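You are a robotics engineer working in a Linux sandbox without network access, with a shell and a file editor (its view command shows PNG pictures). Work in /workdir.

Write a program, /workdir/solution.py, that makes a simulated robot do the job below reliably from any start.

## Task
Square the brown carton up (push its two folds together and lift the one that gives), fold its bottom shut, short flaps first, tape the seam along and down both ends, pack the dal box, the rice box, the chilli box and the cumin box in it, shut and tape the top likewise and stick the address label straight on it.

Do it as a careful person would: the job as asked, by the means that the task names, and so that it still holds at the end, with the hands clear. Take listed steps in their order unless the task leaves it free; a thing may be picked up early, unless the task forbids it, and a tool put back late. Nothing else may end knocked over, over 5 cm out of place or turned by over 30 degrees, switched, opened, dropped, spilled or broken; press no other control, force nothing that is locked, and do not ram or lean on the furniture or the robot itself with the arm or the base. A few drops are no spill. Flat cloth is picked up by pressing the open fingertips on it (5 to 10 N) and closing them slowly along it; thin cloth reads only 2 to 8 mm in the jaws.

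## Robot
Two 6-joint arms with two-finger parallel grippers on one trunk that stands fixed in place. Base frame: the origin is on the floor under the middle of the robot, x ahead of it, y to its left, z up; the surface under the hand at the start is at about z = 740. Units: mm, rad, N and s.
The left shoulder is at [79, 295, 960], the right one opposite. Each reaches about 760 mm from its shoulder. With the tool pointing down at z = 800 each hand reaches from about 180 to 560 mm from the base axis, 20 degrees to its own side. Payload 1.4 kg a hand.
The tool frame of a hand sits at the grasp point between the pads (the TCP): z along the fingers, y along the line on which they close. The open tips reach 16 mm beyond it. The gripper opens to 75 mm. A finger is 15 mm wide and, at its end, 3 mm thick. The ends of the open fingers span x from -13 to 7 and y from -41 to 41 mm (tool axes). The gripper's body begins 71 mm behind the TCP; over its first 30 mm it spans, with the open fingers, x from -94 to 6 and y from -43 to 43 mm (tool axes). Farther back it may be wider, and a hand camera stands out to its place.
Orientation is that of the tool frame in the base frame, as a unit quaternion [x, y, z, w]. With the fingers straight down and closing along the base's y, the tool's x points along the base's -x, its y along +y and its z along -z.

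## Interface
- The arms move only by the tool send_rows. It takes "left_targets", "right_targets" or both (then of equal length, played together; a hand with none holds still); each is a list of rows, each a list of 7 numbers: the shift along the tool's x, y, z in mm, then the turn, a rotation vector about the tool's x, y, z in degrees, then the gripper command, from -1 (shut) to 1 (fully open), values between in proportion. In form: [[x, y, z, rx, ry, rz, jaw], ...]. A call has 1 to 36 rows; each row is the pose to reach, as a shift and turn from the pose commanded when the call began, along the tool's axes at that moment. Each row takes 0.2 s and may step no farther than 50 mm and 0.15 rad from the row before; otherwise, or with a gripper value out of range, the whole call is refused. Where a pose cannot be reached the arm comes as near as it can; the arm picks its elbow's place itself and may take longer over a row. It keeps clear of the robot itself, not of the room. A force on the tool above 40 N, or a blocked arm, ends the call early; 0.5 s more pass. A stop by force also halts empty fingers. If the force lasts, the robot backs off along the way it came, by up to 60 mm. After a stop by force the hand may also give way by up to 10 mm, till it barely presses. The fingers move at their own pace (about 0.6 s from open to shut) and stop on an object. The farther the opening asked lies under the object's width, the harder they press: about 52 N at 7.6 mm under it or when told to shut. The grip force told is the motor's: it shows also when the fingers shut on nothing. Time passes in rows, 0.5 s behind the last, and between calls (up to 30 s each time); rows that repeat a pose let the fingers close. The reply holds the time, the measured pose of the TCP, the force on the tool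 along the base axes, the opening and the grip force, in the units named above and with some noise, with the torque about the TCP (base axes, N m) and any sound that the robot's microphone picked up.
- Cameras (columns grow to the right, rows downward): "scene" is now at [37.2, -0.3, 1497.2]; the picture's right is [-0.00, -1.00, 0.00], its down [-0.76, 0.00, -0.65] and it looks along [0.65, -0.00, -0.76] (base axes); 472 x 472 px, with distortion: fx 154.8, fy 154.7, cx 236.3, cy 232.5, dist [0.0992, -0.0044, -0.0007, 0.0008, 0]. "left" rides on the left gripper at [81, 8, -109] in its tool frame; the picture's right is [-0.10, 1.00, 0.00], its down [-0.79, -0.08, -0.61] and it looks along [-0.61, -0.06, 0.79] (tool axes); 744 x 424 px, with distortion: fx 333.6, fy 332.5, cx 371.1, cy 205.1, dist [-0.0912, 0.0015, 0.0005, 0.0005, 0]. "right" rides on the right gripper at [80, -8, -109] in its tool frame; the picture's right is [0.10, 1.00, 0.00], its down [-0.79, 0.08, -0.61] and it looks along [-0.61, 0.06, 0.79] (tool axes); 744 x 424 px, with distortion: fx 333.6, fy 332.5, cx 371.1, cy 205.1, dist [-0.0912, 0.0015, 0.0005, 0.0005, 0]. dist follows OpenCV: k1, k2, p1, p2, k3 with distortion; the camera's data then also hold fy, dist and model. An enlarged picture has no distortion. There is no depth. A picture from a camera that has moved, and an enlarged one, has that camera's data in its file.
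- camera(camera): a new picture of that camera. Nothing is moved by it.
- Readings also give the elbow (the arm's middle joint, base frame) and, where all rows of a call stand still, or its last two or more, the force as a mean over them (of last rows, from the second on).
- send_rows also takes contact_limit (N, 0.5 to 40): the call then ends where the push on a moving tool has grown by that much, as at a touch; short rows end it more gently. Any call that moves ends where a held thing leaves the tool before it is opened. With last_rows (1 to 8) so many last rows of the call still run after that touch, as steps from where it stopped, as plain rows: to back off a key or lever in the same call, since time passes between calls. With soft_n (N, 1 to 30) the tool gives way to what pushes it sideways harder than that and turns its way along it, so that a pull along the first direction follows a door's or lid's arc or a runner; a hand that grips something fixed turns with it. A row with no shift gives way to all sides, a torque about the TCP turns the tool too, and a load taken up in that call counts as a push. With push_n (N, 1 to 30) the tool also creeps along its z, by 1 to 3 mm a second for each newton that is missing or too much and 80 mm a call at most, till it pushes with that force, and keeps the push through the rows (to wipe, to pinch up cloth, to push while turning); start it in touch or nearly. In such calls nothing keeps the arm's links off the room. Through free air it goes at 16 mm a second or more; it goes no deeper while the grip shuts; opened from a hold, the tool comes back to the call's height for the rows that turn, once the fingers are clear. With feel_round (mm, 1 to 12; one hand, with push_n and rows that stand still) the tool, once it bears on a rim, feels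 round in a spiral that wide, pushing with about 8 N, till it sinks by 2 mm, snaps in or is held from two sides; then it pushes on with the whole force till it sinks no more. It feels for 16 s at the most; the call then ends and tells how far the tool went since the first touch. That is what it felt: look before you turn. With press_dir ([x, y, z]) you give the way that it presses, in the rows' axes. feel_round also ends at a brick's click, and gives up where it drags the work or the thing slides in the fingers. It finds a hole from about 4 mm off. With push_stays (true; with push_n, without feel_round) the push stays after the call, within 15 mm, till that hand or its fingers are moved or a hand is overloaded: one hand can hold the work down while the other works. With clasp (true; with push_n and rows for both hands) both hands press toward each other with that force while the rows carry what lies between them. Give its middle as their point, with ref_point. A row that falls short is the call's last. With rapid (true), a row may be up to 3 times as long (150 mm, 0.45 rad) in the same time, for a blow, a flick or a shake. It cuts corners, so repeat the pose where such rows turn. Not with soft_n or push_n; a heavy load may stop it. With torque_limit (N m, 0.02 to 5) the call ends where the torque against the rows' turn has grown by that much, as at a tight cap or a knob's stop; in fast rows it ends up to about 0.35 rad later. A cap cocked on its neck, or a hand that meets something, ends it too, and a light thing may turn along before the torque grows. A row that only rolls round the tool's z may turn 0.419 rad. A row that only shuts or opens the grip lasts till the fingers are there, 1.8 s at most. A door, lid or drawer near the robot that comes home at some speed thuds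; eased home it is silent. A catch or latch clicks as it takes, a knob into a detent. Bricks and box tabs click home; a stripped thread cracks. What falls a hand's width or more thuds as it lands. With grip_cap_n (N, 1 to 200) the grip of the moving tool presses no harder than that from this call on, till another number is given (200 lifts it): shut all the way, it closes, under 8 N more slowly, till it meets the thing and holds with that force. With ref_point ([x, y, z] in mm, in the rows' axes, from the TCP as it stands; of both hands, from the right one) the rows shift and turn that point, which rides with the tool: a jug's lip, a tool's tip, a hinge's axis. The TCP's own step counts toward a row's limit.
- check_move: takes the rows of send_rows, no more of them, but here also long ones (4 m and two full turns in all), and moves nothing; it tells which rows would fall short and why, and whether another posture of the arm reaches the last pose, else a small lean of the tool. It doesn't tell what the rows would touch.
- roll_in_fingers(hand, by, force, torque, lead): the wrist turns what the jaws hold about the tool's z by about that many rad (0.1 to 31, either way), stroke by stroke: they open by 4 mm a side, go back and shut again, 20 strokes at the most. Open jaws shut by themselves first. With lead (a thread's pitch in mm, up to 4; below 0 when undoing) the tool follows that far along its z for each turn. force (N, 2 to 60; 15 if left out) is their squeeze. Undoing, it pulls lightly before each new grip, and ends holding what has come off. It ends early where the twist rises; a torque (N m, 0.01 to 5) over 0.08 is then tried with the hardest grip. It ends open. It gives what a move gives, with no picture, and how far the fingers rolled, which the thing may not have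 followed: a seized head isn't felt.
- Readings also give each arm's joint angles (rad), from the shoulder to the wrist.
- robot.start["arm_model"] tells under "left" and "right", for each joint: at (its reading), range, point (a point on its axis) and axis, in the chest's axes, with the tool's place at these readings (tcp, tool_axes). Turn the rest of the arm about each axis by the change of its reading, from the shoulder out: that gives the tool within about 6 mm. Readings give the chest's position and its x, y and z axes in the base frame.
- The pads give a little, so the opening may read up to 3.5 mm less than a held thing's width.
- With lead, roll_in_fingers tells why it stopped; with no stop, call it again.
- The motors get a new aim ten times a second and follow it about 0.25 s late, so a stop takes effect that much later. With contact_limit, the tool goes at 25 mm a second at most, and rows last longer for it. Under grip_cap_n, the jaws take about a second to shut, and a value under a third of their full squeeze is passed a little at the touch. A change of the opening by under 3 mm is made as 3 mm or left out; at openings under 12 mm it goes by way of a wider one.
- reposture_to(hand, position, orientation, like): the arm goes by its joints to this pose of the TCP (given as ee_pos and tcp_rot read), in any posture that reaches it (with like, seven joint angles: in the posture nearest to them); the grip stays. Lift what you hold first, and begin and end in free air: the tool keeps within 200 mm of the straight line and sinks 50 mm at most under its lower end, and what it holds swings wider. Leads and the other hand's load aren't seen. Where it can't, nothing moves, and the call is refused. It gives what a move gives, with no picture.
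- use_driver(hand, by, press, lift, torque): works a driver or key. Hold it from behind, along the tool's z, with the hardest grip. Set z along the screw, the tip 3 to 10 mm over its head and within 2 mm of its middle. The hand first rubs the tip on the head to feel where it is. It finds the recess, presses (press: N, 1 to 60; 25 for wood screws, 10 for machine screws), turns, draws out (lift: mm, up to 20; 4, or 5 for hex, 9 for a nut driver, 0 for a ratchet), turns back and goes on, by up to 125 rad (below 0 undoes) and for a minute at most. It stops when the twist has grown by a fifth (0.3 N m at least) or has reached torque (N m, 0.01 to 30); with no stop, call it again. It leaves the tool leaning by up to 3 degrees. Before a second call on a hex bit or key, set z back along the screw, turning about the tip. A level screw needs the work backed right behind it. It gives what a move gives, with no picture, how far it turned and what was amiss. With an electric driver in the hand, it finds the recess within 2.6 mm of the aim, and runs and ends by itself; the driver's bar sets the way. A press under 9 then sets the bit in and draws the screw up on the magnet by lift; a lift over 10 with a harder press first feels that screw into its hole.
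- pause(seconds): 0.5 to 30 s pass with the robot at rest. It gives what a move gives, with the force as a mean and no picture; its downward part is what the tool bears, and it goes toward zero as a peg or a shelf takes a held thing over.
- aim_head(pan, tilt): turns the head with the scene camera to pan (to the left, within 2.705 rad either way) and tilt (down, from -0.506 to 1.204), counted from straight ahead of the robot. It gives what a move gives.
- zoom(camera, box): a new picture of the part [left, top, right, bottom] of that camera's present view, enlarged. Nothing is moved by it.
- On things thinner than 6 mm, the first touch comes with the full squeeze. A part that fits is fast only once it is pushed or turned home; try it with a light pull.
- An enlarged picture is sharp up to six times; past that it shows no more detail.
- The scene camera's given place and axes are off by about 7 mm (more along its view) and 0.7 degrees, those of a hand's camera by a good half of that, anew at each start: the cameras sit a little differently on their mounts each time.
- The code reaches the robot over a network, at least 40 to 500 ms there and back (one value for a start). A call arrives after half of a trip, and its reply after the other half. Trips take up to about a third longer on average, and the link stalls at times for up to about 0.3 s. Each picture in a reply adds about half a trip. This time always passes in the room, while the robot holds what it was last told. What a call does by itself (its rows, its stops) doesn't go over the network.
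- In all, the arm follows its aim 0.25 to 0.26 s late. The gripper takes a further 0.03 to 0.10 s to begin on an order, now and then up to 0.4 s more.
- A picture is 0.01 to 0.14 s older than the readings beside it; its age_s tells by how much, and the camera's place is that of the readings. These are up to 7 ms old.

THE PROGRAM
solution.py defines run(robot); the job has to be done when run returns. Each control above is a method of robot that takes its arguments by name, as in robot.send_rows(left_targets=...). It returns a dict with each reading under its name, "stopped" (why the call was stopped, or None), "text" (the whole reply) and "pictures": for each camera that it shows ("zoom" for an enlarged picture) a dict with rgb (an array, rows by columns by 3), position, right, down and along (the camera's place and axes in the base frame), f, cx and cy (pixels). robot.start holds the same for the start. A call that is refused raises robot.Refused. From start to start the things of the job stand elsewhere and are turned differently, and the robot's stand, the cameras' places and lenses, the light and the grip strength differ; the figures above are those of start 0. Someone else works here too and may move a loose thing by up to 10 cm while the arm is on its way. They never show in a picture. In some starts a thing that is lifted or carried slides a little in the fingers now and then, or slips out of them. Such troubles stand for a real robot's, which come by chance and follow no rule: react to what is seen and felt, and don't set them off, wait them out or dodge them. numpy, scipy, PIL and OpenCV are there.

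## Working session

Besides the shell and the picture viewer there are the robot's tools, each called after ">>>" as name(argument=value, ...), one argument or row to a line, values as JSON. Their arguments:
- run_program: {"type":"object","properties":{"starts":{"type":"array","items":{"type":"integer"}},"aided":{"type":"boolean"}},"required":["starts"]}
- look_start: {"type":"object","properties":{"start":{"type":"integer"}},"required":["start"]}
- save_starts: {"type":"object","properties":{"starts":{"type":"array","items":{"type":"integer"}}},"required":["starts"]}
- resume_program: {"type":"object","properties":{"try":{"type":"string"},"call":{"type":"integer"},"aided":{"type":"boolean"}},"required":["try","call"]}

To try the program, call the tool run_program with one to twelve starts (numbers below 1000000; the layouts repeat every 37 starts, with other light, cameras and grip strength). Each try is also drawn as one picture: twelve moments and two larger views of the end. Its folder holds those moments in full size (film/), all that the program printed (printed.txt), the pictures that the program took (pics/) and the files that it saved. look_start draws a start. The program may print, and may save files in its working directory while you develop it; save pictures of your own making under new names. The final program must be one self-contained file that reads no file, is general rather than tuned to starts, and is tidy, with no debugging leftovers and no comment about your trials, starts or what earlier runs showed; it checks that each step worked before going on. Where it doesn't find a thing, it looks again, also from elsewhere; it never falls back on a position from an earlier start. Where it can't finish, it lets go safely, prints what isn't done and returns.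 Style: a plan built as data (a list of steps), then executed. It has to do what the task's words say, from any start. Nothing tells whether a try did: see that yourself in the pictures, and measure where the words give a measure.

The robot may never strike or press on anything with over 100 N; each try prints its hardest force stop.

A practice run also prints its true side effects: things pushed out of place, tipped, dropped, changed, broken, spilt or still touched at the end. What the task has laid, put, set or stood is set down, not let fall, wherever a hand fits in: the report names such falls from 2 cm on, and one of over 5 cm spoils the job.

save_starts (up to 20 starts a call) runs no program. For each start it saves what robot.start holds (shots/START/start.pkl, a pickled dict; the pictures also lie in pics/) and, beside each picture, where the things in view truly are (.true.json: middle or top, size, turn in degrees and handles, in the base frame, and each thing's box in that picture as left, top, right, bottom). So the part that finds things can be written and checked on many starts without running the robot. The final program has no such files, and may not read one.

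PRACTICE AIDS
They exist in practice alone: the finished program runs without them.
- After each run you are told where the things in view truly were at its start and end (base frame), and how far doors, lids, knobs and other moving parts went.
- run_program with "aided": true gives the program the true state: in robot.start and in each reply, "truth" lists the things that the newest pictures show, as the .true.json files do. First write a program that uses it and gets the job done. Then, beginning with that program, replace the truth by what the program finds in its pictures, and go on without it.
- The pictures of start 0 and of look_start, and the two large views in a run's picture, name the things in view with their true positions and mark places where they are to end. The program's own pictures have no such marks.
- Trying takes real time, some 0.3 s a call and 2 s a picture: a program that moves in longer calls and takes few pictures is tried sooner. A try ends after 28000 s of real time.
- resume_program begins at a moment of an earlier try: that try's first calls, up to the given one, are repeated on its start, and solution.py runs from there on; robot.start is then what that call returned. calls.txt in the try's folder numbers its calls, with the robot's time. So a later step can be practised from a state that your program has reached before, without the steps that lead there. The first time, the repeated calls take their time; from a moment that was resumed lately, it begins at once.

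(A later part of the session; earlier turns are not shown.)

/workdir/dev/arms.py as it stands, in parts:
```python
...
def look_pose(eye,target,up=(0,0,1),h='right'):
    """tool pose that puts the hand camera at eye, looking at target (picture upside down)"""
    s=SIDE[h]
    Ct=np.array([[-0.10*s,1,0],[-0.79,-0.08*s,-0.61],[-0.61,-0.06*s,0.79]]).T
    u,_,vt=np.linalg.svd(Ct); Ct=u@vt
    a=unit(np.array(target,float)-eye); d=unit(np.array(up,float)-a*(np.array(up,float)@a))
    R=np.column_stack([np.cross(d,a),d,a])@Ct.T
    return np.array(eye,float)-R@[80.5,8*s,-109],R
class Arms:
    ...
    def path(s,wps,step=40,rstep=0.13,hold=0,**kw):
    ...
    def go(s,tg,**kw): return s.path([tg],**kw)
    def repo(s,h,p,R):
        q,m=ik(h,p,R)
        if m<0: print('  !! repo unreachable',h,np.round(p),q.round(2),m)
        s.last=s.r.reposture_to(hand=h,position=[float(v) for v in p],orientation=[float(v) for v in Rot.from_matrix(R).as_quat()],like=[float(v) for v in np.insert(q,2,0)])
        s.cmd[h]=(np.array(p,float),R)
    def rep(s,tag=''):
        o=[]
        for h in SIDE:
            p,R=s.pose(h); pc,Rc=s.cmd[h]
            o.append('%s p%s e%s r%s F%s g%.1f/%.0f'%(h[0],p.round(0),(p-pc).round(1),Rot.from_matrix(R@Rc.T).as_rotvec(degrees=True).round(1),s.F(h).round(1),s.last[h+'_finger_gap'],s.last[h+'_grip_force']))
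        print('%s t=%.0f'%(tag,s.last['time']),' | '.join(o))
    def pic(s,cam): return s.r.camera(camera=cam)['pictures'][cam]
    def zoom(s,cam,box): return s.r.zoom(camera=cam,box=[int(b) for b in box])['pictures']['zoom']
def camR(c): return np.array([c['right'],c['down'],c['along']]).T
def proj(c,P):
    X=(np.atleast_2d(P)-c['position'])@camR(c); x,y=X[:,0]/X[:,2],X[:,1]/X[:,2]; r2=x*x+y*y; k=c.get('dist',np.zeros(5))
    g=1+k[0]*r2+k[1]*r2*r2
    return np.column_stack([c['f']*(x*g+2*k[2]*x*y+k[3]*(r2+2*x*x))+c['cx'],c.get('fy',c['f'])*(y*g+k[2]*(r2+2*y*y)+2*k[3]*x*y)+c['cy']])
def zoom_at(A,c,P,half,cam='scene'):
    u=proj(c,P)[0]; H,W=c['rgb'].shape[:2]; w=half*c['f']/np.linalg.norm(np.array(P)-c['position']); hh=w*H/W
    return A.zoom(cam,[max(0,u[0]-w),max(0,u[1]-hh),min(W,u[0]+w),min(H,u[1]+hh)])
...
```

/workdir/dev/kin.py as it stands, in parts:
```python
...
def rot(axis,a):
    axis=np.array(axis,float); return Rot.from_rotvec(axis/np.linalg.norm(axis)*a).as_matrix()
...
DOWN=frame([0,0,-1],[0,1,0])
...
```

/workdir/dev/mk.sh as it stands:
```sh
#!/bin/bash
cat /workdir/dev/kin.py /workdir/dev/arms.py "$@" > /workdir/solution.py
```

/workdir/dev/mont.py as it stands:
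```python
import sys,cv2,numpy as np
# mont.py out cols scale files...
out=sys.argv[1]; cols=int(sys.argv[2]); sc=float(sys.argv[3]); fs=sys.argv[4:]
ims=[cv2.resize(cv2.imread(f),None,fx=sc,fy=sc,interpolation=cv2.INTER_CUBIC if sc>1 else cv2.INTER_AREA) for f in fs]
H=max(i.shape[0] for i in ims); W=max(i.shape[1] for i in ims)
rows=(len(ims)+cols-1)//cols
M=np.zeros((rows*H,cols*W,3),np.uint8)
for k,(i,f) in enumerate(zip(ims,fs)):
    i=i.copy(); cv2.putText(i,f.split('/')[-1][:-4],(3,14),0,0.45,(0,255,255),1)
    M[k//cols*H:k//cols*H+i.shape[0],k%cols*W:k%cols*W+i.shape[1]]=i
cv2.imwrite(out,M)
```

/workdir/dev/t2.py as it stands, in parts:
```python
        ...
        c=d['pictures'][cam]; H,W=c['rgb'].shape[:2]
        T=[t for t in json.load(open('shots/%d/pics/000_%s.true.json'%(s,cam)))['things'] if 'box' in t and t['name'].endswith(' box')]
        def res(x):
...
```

```bash
cd /workdir; cat > dev/e1.py <<'E'
def run(robot):
    A=Arms(robot)
    G=np.array([640,-500,770.])
    A.go({'left':([300,330,980],DOWN),'right':([450,-430,930],DOWN)}); A.rep()
    # gun from above
    p,R=np.array([500,-470,880.]),rot([0,0,1],-0.2)@DOWN
    A.go({'right':(p,R)}); A.rep(); c=A.pic('right'); zoom_at(A,c,[600,-490,770],150,'right')
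    for az,el,dist in ((120,25,260),(150,20,250),(-160,25,270)):
        d=np.array([np.cos(np.radians(az))*np.cos(np.radians(el)),np.sin(np.radians(az))*np.cos(np.radians(el)),np.sin(np.radians(el))])
        p,R=look_pose(G+d*dist+[0,0,40],G+[0,0,60],(0,0,1),'right')
        A.path([{'right':(A.cmd['right'][0]*[1,1,0]+[0,0,900],A.cmd['right'][1])},{'right':(p*[1,1,0]+[0,0,900],R)},{'right':(p,R)}]); A.rep()
        c=A.pic('right'); zoom_at(A,c,G+[20,0,0],110,'right')
    Lb=np.array([777,-377,800.])
    for az,el,dist in ((150,15,330),(115,15,330)):
        d=np.array([np.cos(np.radians(az))*np.cos(np.radians(el)),np.sin(np.radians(az))*np.cos(np.radians(el)),np.sin(np.radians(el))])
        p,R=look_pose(Lb+d*dist,Lb+[0,0,40],(0,0,1),'right')
        A.path([{'right':(A.cmd['right'][0]*[1,1,0]+[0,0,900],A.cmd['right'][1])},{'right':(p*[1,1,0]+[0,0,900],R)},{'right':(p,R)}]); A.rep()
        c=A.pic('right'); zoom_at(A,c,Lb,120,'right')
    Lf=np.array([900,150,870.])
    p,R=look_pose(np.array([480,150,980.]),Lf+[0,0,70],(0,0,1),'left')
    A.go({'left':(p,R)}); A.rep(); c=A.pic('left'); zoom_at(A,c,Lf,260,'left')
E
dev/mk.sh dev/e1.py
```

```text
(no output)
```

>>> run_program(
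  starts=[0],
)

```text
start 0: the program ran to its end; ended at 15 s after 22 calls; force stops 0; side effects: none; picture: runs/005_start0/film.png
truly, at the start (base frame, mm): dal box middle [422.0, 170.0, 773.0], turned 120.0 degrees; brown carton inside top [420.0, -44.0, 828.0], turned -83.0 degrees; rice box middle [521.0, 297.0, 773.0], turned 52.0 degrees; chilli box middle [383.0, 316.0, 770.0], turned 91.0 degrees; cumin box middle [666.0, 181.0, 770.0], turned -6.0 degrees; address label middle [777.0, -377.0, 815.0], turned -111.0 degrees; brown carton front bottom flap middle [371.0, -51.0, 742.0], turned to 0.0 degrees (shut 90.0, open 0.0); brown carton left bottom flap middle [371.0, -15.0, 749.0], turned to 0.0 degrees (shut 90.0, open 0.0); brown carton back bottom flap middle [393.0, -219.0, 752.0], turned to 0.0 degrees (shut 90.0, open 0.0); brown carton left wall middle [460.0, -4.0, 749.0], turned to 2.0 degrees (shut 90.0, open 0.0); brown carton back wall middle [486.0, -207.0, 752.0], turned to 178.0 degrees (shut 90.0, open 0.0); brown carton front top flap middle [557.0, -27.0, 742.0], turned to 0.0 degrees (shut 90.0, open 0.0); brown carton left top flap middle [549.0, 7.0, 749.0], turned to 0.0 degrees (shut 90.0, open 0.0); brown carton back top flap middle [579.0, -196.0, 752.0], turned to 0.0 degrees (shut 90.0, open 0.0)
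truly, at the end (base frame, mm): dal box middle [422.0, 170.0, 773.0], turned 120.0 degrees; brown carton inside top [420.0, -44.0, 828.0], turned -83.0 degrees; rice box middle [521.0, 297.0, 773.0], turned 52.0 degrees; chilli box middle [383.0, 316.0, 770.0], turned 91.0 degrees; cumin box middle [666.0, 181.0, 770.0], turned -6.0 degrees; address label middle [777.0, -377.0, 815.0], turned -111.0 degrees; brown carton back top flap middle [579.0, -196.0, 752.0], turned to 0.0 degrees (shut 90.0, open 0.0); brown carton back wall middle [486.0, -207.0, 752.0], turned to 178.0 degrees (shut 90.0, open 0.0); label feeder middle [801.0, -386.0, 777.0], turned -111.0 degrees; brown carton left top flap middle [549.0, 7.0, 749.0], turned to 0.0 degrees (shut 90.0, open 0.0); brown carton front top flap middle [557.0, -27.0, 742.0], turned to 0.0 degrees (shut 90.0, open 0.0); red tape gun middle [538.0, -503.0, 769.0], turned 5.0 degrees; brown carton back bottom flap middle [393.0, -219.0, 752.0], turned to 0.0 degrees (shut 90.0, open 0.0); brown carton left wall middle [460.0, -4.0, 749.0], turned to 2.0 degrees (shut 90.0, open 0.0); leaflet middle [885.0, 55.0, 873.0], turned -83.0 degrees; brown carton left bottom flap middle [371.0, -15.0, 749.0], turned to 0.0 degrees (shut 90.0, open 0.0)
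truly, parts that move: brown carton front bottom flap turns from 90 (shut) to 0 (open) degrees: 0 at the start, 0 to 0 on the way, 0 at the end; brown carton left bottom flap turns from 90 (shut) to 0 (open) degrees: 0 at the start, 0 to 0 on the way, 0 at the end; brown carton back bottom flap turns from 90 (shut) to 0 (open) degrees: 0 at the start, 0 to 0 on the way, 0 at the end; brown carton left wall turns from 90 (shut) to 0 (open) degrees: 2 at the start, 2 to 2 on the way, 2 at the end; brown carton back wall turns from 90 (shut) to 0 (open) degrees: 178 at the start, 178 to 178 on the way, 178 at the end; brown carton front top flap turns from 90 (shut) to 0 (open) degrees: 0 at the start, 0 to 0 on the way, 0 at the end; brown carton left top flap turns from 90 (shut) to 0 (open) degrees: 0 at the start, 0 to 0 on the way, 0 at the end; brown carton back top flap turns from 90 (shut) to 0 (open) degrees: 0 at the start, 0 to 0 on the way, 0 at the end
 t=2 l p[301. 330. 980.] e[ 1.3  0.2 -0.5] r[-0.   0.2  0.1] F[-0.2 -0.9 -0.5] g74.9/0 | r p[ 451. -431.  932.] e[ 0.7 -1.2  2. ] r[-0.1 -0.1 -0.1] F[-5.8  2.2 -1.8] g74.9/0
  !! unreachable right 2 3 [ 500. -470.  880.] [-0.35  1.26  0.24  1.64  1.57 -0.15] -0.11
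  ## None ['right hand out of reach, approached as far as the arm can: row 3 (row 3: joint 4 at its end (1 is at the shoulder); short by 10.0 mm and 0.017 rad)']
 t=4 l p[301. 330. 980.] e[ 1.3  0.1 -0.5] r[0.1 0.2 0.1] F[0.7 0.2 0.1] g74.9/0 | r p[ 505. -466.  882.] e[0. 0. 0.] r[0. 0. 0.] F[-4.9  1.9 -1.1] g74.9/0
  !! unreachable right 0 11 [ 505. -466.  900.] [-0.34  1.21  0.24  1.64  1.57 -0.17] -0.1
  ## None ['right hand out of reach, approached as far as the arm can: row 1 (row 1: joint 4 at its end (1 is at the shoulder); short by 10.0 mm and 0.0 rad)']
 t=4 l p[301. 330. 980.] e[ 1.2  0.1 -0.5] r[0.1 0.2 0.1] F[ 1.3 -0.1  0.5] g74.9/0 | r p[ 501. -466.  889.] e[0. 0. 0.] r[0. 0. 0.] F[ 5.5 -1.3  0. ] g74.9/0
  !! unreachable right 0 9 [ 501. -466.  900.] [-0.34  1.17  0.32  1.6   1.57 -0.17] -0.06
  ## None ['right hand out of reach, approached as far as the arm can: row 1 (row 1: joint 4 at its end (1 is at the shoulder); short by 8.0 mm and 0.0 rad)']
 t=6 l p[301. 330. 980.] e[ 1.2  0.1 -0.5] r[-0.   0.2  0.1] F[ 0.8 -0.8  0.2] g74.9/0 | r p[ 500. -466.  893.] e[0. 0. 0.] r[0. 0. 0.] F[-1.6  0.6 -0.8] g74.9/0
  !! unreachable right 0 8 [ 500. -466.  900.] [-0.34  1.14  0.39  1.57  1.57 -0.17] -0.03
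 t=8 l p[301. 330. 980.] e[ 1.2  0.2 -0.5] r[-0.   0.2  0.1] F[ 0.5 -0.5  0.8] g74.9/0 | r p[ 518. -538.  876.] e[-10.6   2.9   2.6] r[ 0.4  2.1 -0.2] F[ 5.9 -4.   0.2] g74.9/0
 t=10 l p[301. 330. 980.] e[ 1.2  0.  -0.5] r[-0.   0.2  0. ] F[-0.4  0.2 -0.3] g74.9/0 | r p[ 608. -282.  868.] e[-9.5  2.5  4.8] r[ 1.   1.6 -0.2] F[3.2 0.6 1.3] g74.9/0
  !! unreachable right 5 7 [ 699. -210.  900.] [0.27 1.3  0.24 1.44 2.33 1.44] -0.95
  ## None ["right hand out of reach, approached as far as the arm can: row 4 (row 4: the arm can't take that pose from this posture; short by 15.0 mm and 0.087 rad)"]
 t=12 l p[301. 330. 980.] e[ 1.2  0.2 -0.5] r[-0.   0.2  0.1] F[-0.2  0.2  1. ] g74.9/0 | r p[ 647. -248.  903.] e[0. 0. 0.] r[0. 0. 0.] F[-6.3 -2.  -0.8] g74.9/0
 t=15 l p[613. 152. 966.] e[-1.7  1.8  1.5] r[ 0.1 -0.2 -0.1] F[-5.   2.3 -0.5] g74.9/0 | r p[ 647. -249.  902.] e[-0.4 -1.1 -0.8] r[0.1 0.1 0. ] F[-3.9 -1.8 -0.8] g74.9/0
```

```bash
cd /workdir; ls runs/005_start0/pics/*.png; python3 dev/mont.py v/a.png 2 1 $(ls runs/005_start0/pics/*zoom.png) $(ls runs/005_start0/pics/*_right.png | sed -n '2p')
```

```text
runs/005_start0/pics/000_left.png
runs/005_start0/pics/000_right.png
runs/005_start0/pics/000_scene.png
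runs/005_start0/pics/003_right.png
runs/005_start0/pics/004_zoom.png
runs/005_start0/pics/006_right.png
runs/005_start0/pics/007_zoom.png
runs/005_start0/pics/010_right.png
runs/005_start0/pics/011_zoom.png
runs/005_start0/pics/013_right.png
runs/005_start0/pics/014_zoom.png
runs/005_start0/pics/016_right.png
runs/005_start0/pics/017_zoom.png
runs/005_start0/pics/020_right.png
runs/005_start0/pics/021_zoom.png
runs/005_start0/pics/023_left.png
runs/005_start0/pics/024_zoom.png
```

View /workdir/v/a.png

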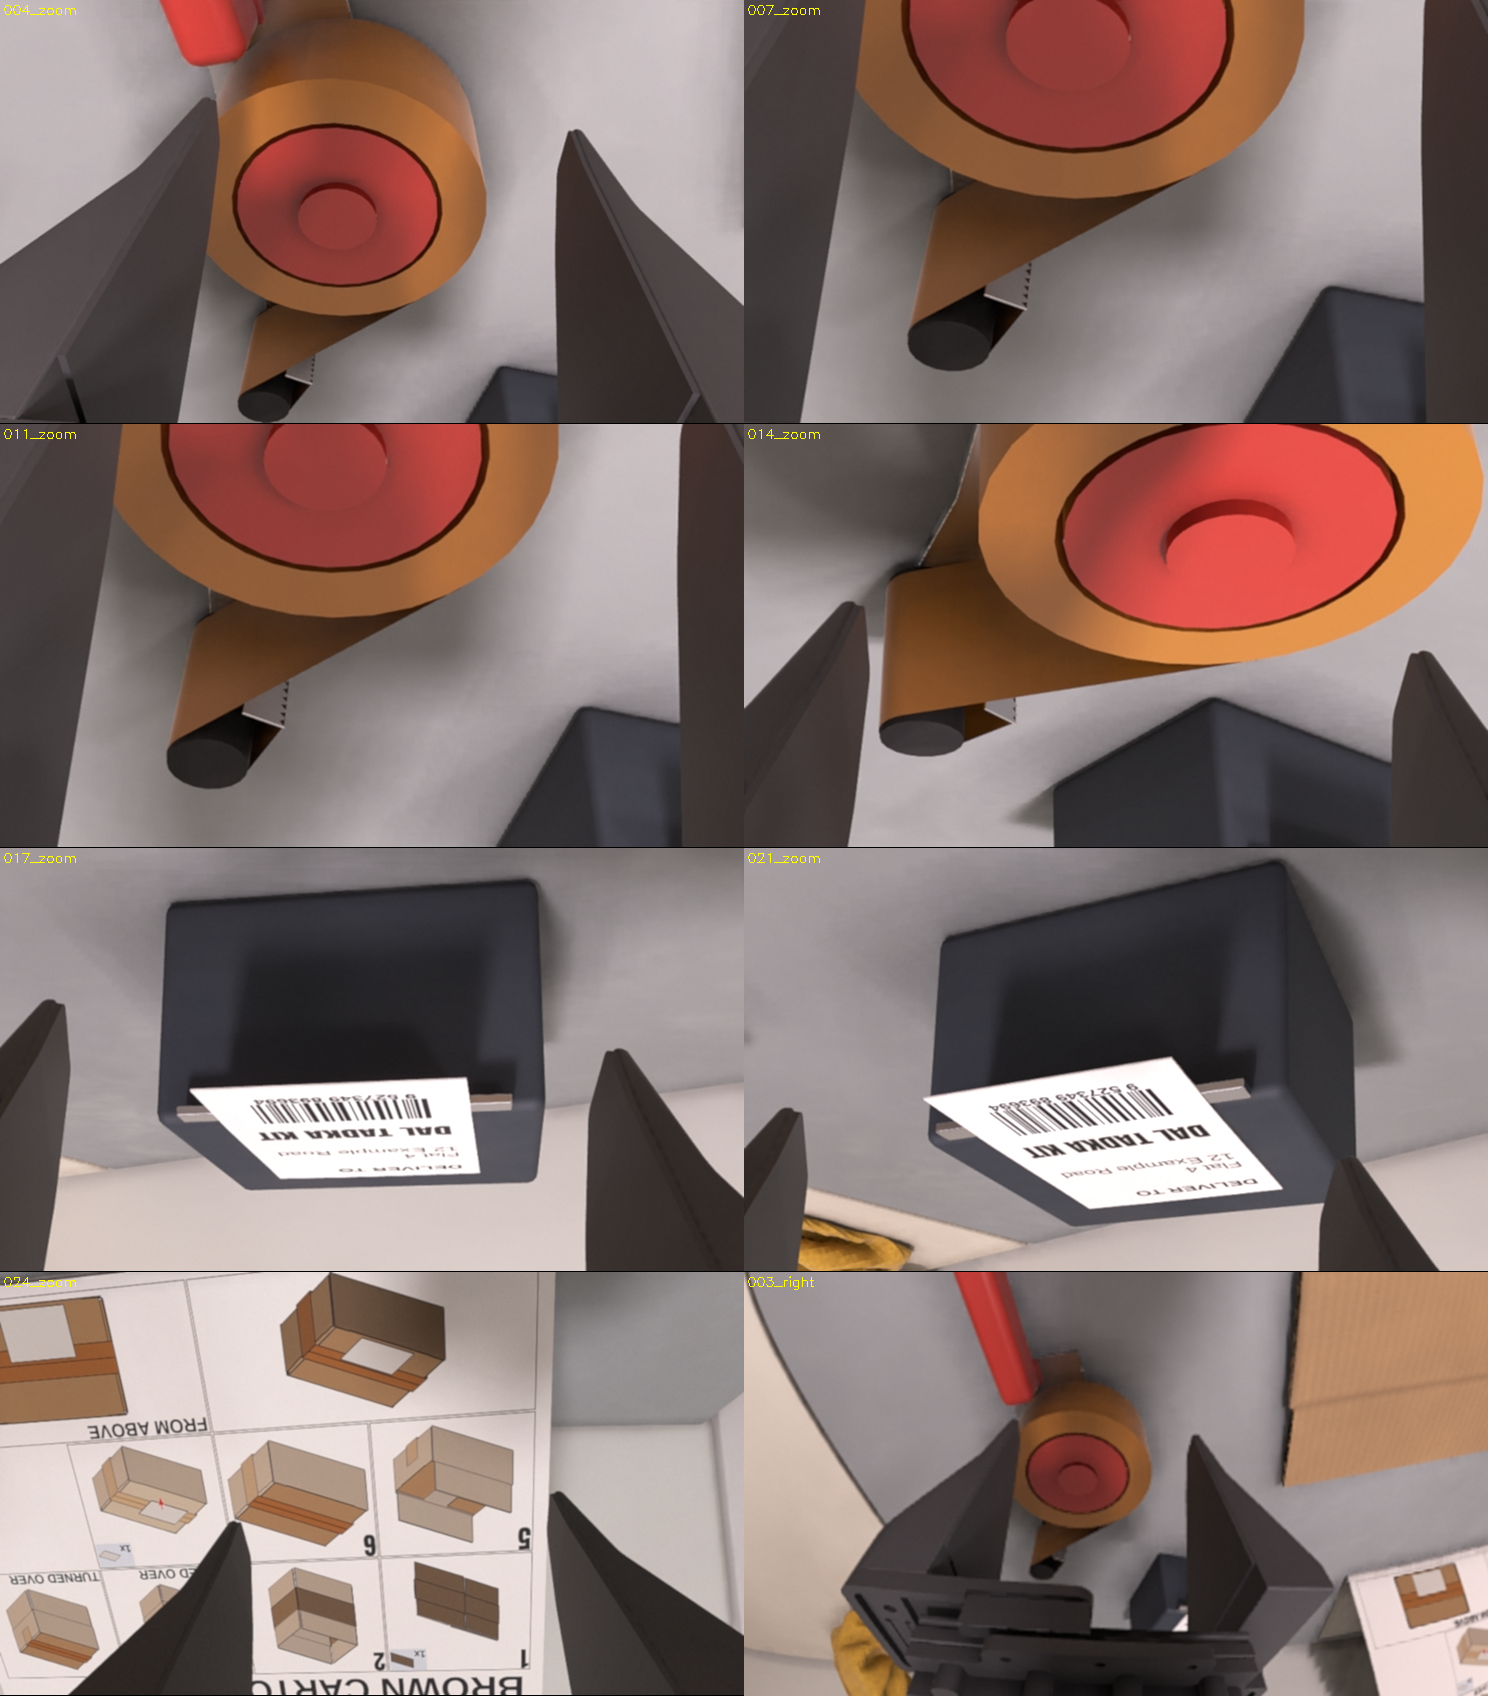

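```bash
cd /workdir; cat > dev/vw.py <<'E'
import sys; sys.path.insert(0,'/workdir/dev')
exec(open('/workdir/dev/kin.py').read()); exec(open('/workdir/dev/arms.py').read())
def load(f):
    f=f[:-4] if f.endswith('.png') else f
    c=json.load(open(f+'.json')); c={k:(np.array(v) if isinstance(v,list) else v) for k,v in c.items()}
    c['rgb']=cv2.imread(f+'.png')[:,:,::-1].copy(); return c
def ortho(c,O,U,V,ur,vr,s=2,grid=20):
    us=np.arange(ur[0],ur[1],1/s); vs=np.arange(vr[0],vr[1],1/s)
    P=np.array(O,float)+us[None,:,None]*np.array(U,float)+vs[:,None,None]*np.array(V,float)
    m=proj(c,P.reshape(-1,3)).reshape(len(vs),len(us),2).astype(np.float32)
    im=cv2.remap(c['rgb'],m[...,0],m[...,1],cv2.INTER_CUBIC)[:,:,::-1].copy()
    if grid:
        o=im.copy()
        for u in range(int(np.ceil(ur[0]/grid))*grid,int(ur[1]),grid):
            x=int((u-ur[0])*s); cv2.line(o,(x,0),(x,im.shape[0]),(255,255,0),1); cv2.putText(im,str(u),(x+1,10),0,0.33,(0,255,255),1)
        for v in range(int(np.ceil(vr[0]/grid))*grid,int(vr[1]),grid):
            y=int((v-vr[0])*s); cv2.line(o,(0,y),(im.shape[1],y),(255,255,0),1); cv2.putText(im,str(v),(0,y-1),0,0.33,(0,255,255),1)
        im=cv2.addWeighted(im,0.8,o,0.2,0)
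    return im
def ray(c,u):
    u=np.atleast_2d(np.array(u,float)); k=c.get('dist',np.zeros(5))
    K=np.array([[c['f'],0,c['cx']],[0,c.get('fy',c['f']),c['cy']],[0,0,1]])
    x=cv2.undistortPoints(u.reshape(-1,1,2),K,k).reshape(-1,2)
    d=np.column_stack([x,np.ones(len(x))])@camR(c).T
    return d/np.linalg.norm(d,axis=1)[:,None]
def onz(c,u,z):
    d=ray(c,u); return c['position']+d*((z-c['position'][2])/d[:,2])[:,None]
E
cat > /tmp/a.py <<'E'
exec(open('/workdir/dev/vw.py').read())
a=np.radians(5); U=[np.cos(a),np.sin(a),0]; V=[np.sin(a),-np.cos(a),0]
c=load('runs/004_start0/pics/007_zoom')
i1=ortho(c,[538,-503,796],U,V,(-190,190),(-100,100),2.5)
i2=ortho(c,[538,-503,742],U,V,(-190,190),(-100,100),2.5)
c=load('runs/005_start0/pics/003_right')
i3=ortho(c,[538,-503,796],U,V,(-190,190),(-100,100),2.5)
cv2.imwrite('v/a.png',np.vstack([i1,i2,i3]))
i=cv2.imread('runs/005_start0/pics/024_zoom.png')[::-1,::-1]
cv2.imwrite('v/b.png',cv2.resize(i,None,fx=1.8,fy=1.8,interpolation=cv2.INTER_CUBIC))
E
python3 /tmp/a.py; cat runs/005_start0/pics/0{03_right,04_zoom}.json
```

```text
{"position": [419.1, -458.9, 986.2], "right": [0.0759, 0.997, -0.0137], "down": [0.7607, -0.049, 0.6472], "along": [0.6446, -0.0595, -0.7621], "f": 333.6, "cx": 371.1, "cy": 205.1, "fy": 332.5, "dist": [-0.0912, 0.0015, 0.0005, 0.0005, 0], "model": "radial", "age_s": 0.02}{"position": [418.7, -459.2, 986.1], "right": [0.0766, 0.997, -0.0133], "down": [0.7617, -0.0499, 0.646], "along": [0.6434, -0.0596, -0.7632], "f": 669.7, "cx": 411.2, "cy": 215.2, "age_s": 0.044}
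```

View /workdir/v/a.png

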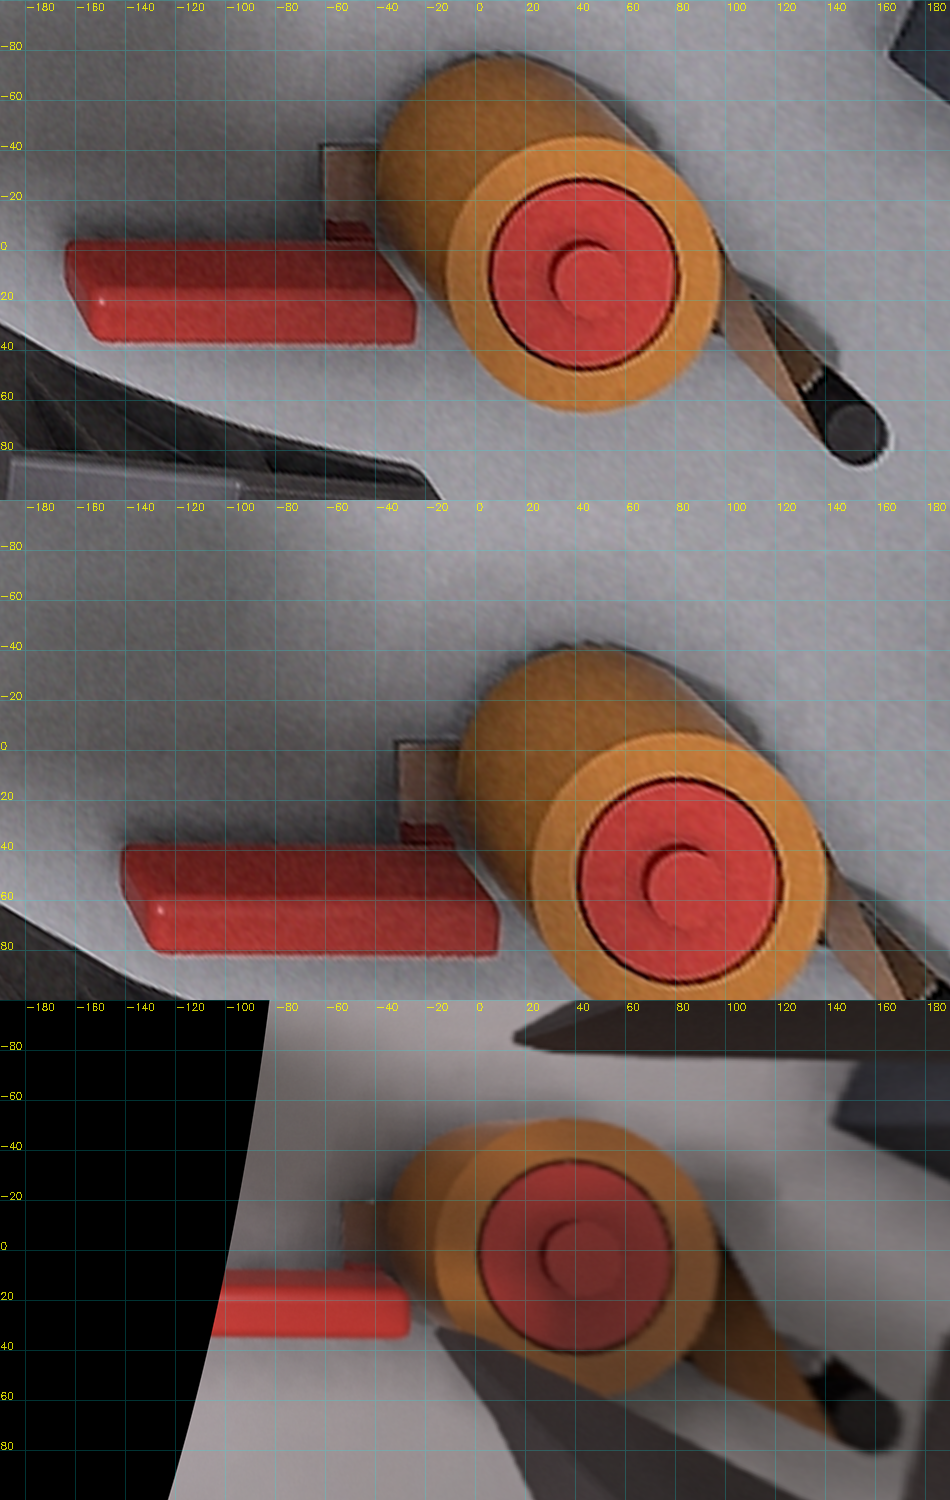

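View /workdir/v/b.png

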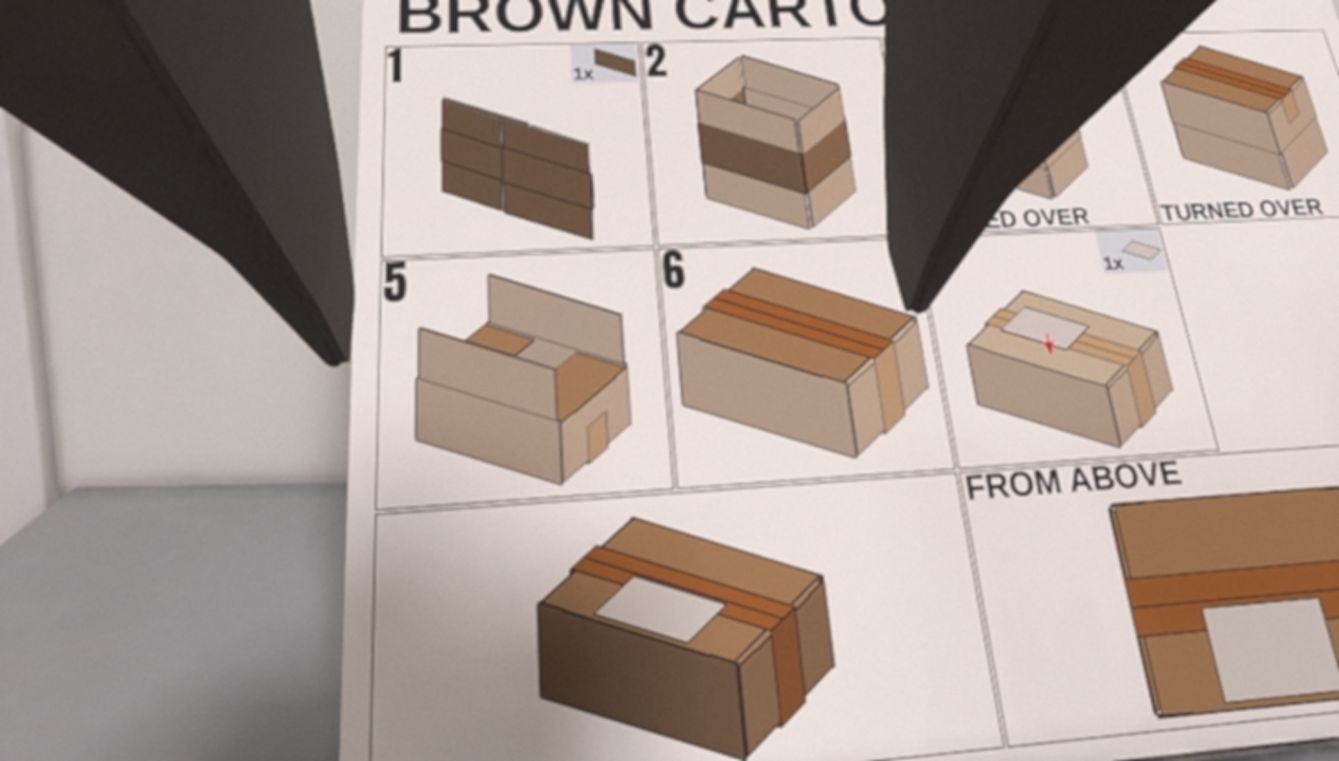

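```bash
cd /workdir; cat > /tmp/a.py <<'E'
exec(open('/workdir/dev/vw.py').read())
ims=[]
for s in range(37):
    c=load('shots/%d/pics/000_scene'%s)
    sc=0.2
    im=ortho(c,[0,0,740],[0,-1,0],[-1,0,0],(-750,850),(-1050,100),sc,0)
    th={}
    for cc in ['scene','right','left']:
        for t in json.load(open('shots/%d/pics/000_%s.true.json'%(s,cc)))['things']: th[t['name']]=t
    def poly(cen,sz,yaw,col):
        P=np.array([[-1,-1,0],[1,-1,0],[1,1,0],[-1,1,0]])*[sz[0]/2,sz[1]/2,0]@rot([0,0,1],np.radians(yaw)).T+cen
        cv2.polylines(im,[np.int32(np.column_stack([(750-P[:,1])*sc,(1050-P[:,0])*sc]))],True,col,1)
    for n,t in th.items():
        if n.endswith('box') or n in('address label','red tape gun'): poly(t['centre'],t['size'],t['yaw'],(0,255,0))
    t=th['brown carton inside']; R=rot([0,0,1],np.radians(t['yaw']))
    poly(t['top']+R@[85,44,0],[410,272],t['yaw'],(0,255,255))
    for y in(-300,300): cv2.circle(im,(int((750-y)*sc),int(990*sc)),3,(0,0,255),-1)
    cv2.putText(im,str(s),(3,14),0,0.5,(0,0,255),2)
    ims.append(im)
ims+= [ims[0]*0]*3
cv2.imwrite('v/a.png',np.vstack([np.hstack(ims[i:i+5]) for i in range(0,40,5)]))
E
python3 /tmp/a.py
```

```text
(no output)
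```

View /workdir/v/a.png

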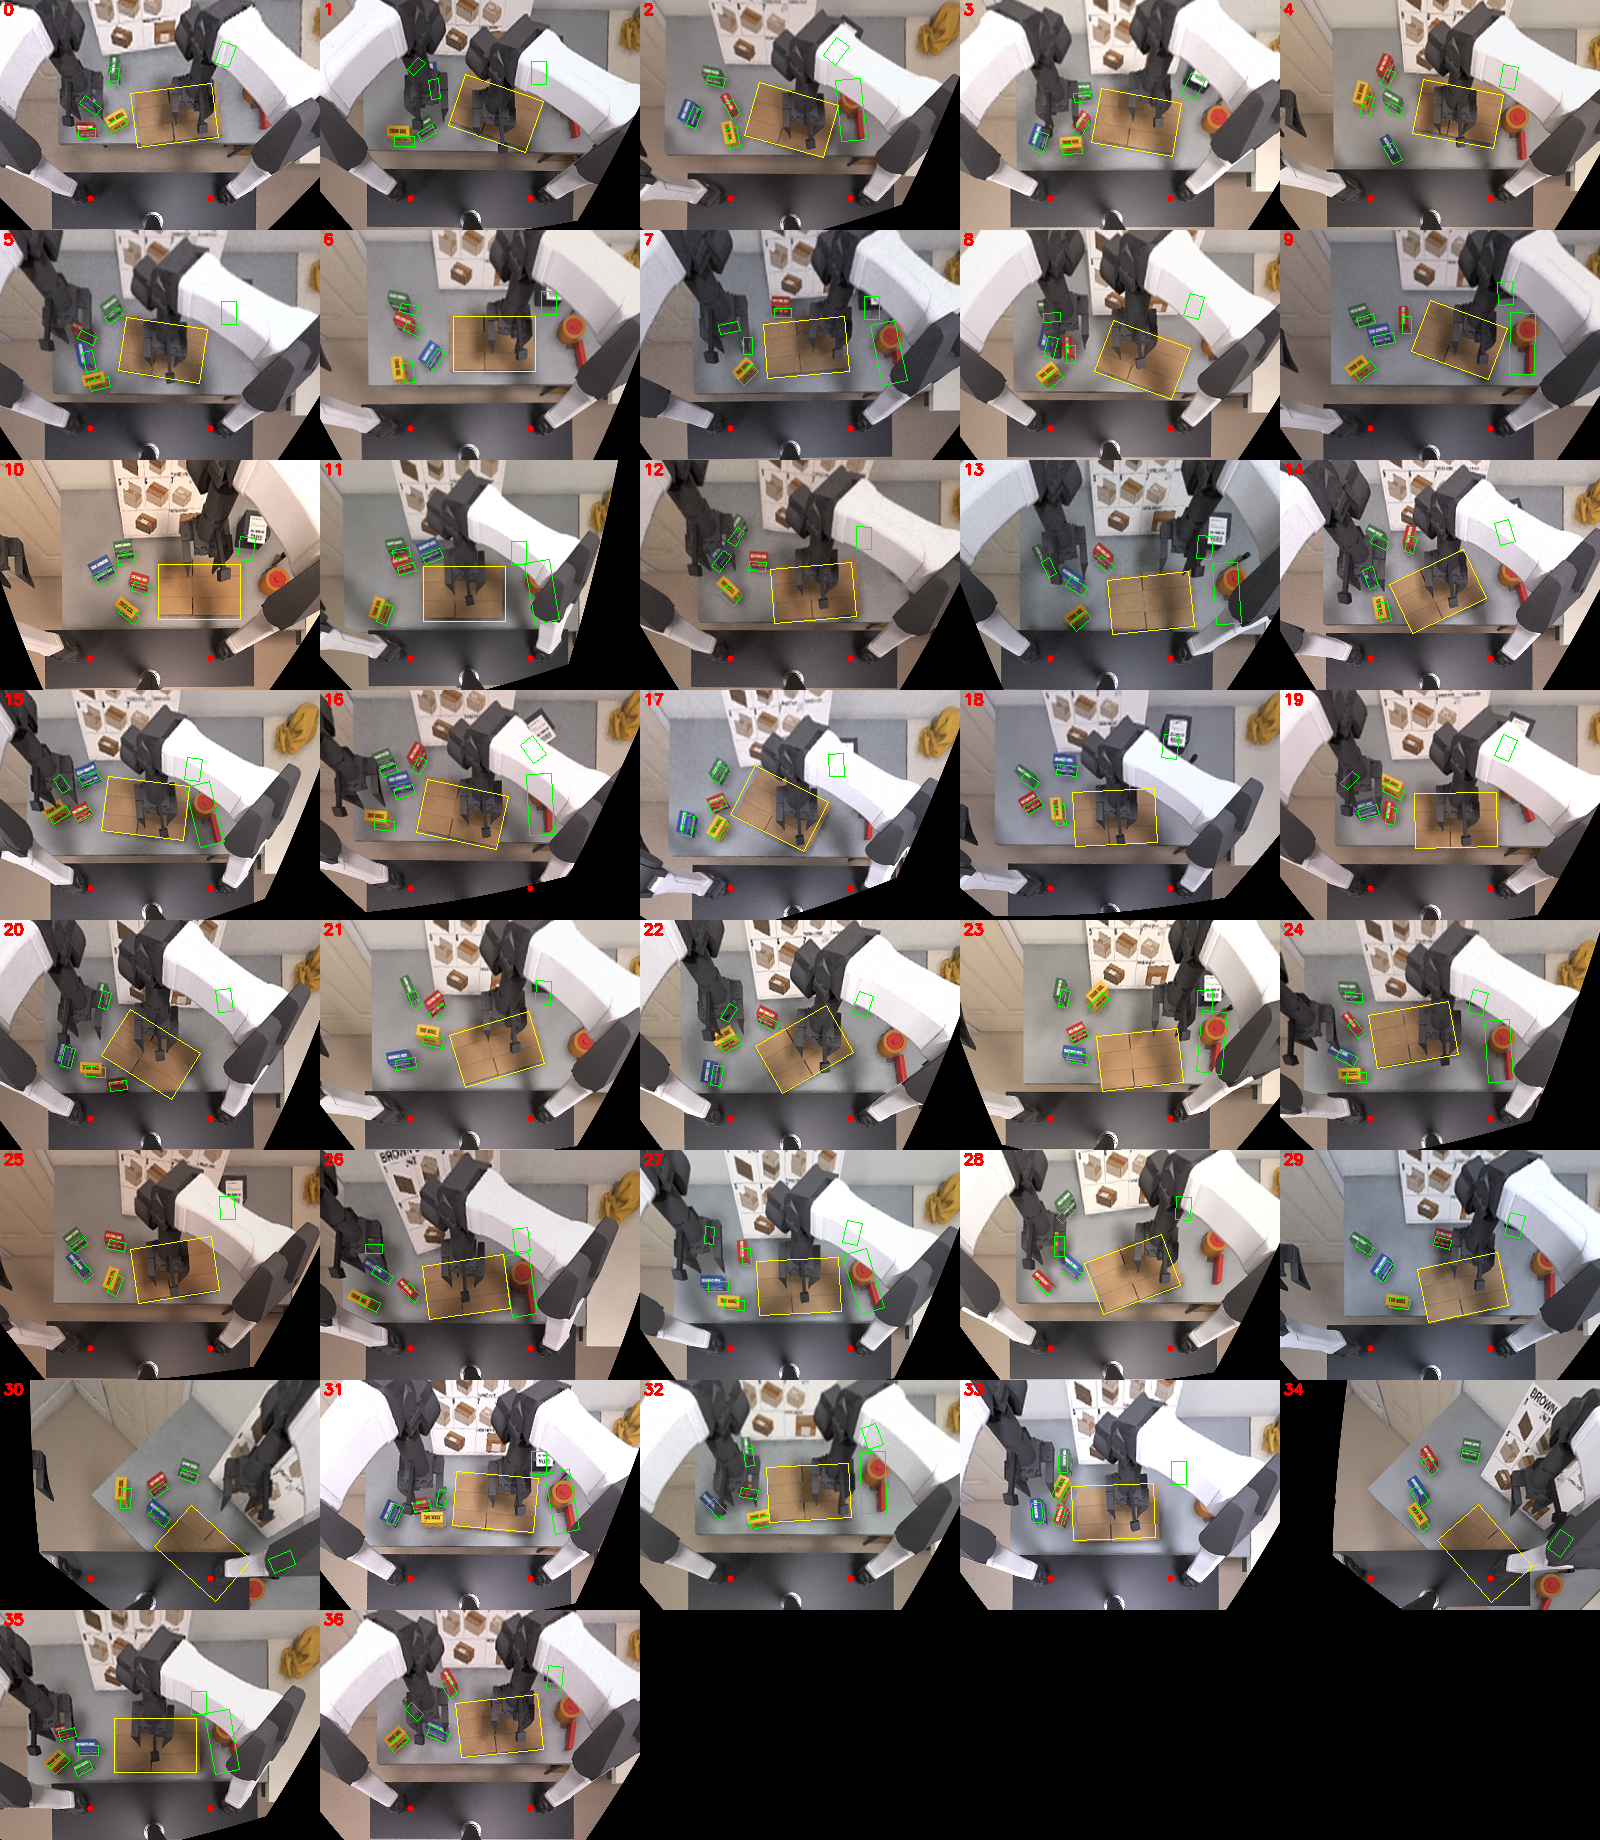

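```bash
cd /workdir; cat >> dev/arms.py <<'E'
def T(A,name,key=None):
    for t in A.last.get('truth',[]):
        if t['name']==name: return t if key is None else t.get(key)
def carton_state(A,tag='',box=None,cam=True):
    if box is not None: r=A.r.zoom(camera='scene',box=box)
    else: r=A.r.camera(camera='scene')
    o=[]
    for t in r.get('truth',[]):
        n=t['name']
        if n.startswith('brown'):
            n=''.join(w[0] for w in n.split()[2:]) or 'C'
            o.append('%s:%s'%(n,t['now']) if 'now' in t else '%s:%s/%s/%s'%(n,t.get('centre',t.get('top')),t.get('yaw'),t.get('tilt')))
    print('   ',tag,' '.join(o)); A.truth=r.get('truth',[])
    return r
def tipped(tip,R,ext=16): return np.array(tip,float)-R@[-3,0,ext],R
E
cat > dev/e2.py <<'E'
def run(robot):
    A=Arms(robot); robot.aim_head(pan=0,tilt=0.95)
    BOX=[130,150,360,380]
    cx,yl,yr=399,76,-334
    RL=rot([1,0,0],np.radians(-30))@DOWN; RR=rot([1,0,0],np.radians(30))@DOWN
    print(RL[:,2],RR[:,2])
    A.go({'left':(*tipped([cx,yl+15,860],RL),-1),'right':(*tipped([cx,yr-25,860],RR),-1)},hold=2); A.rep()
    for z in (770,755,748,744,740,736,732,728,742):
        A.go({'left':tipped([cx,yl+15,z],RL),'right':tipped([cx,yr-25,z],RR)},step=20,hold=2); A.rep('z%d'%z)
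    carton_state(A,'down',BOX)
    for d in (8,12,16,20):
        A.go({'left':tipped([cx,yl+15-d,741],RL),'right':tipped([cx,yr-25+d*1.5,741],RR)},step=5,hold=2); A.rep('in%d'%d)
    carton_state(A,'in',BOX)
E
dev/mk.sh dev/e2.py
```

```text
(no output)
```

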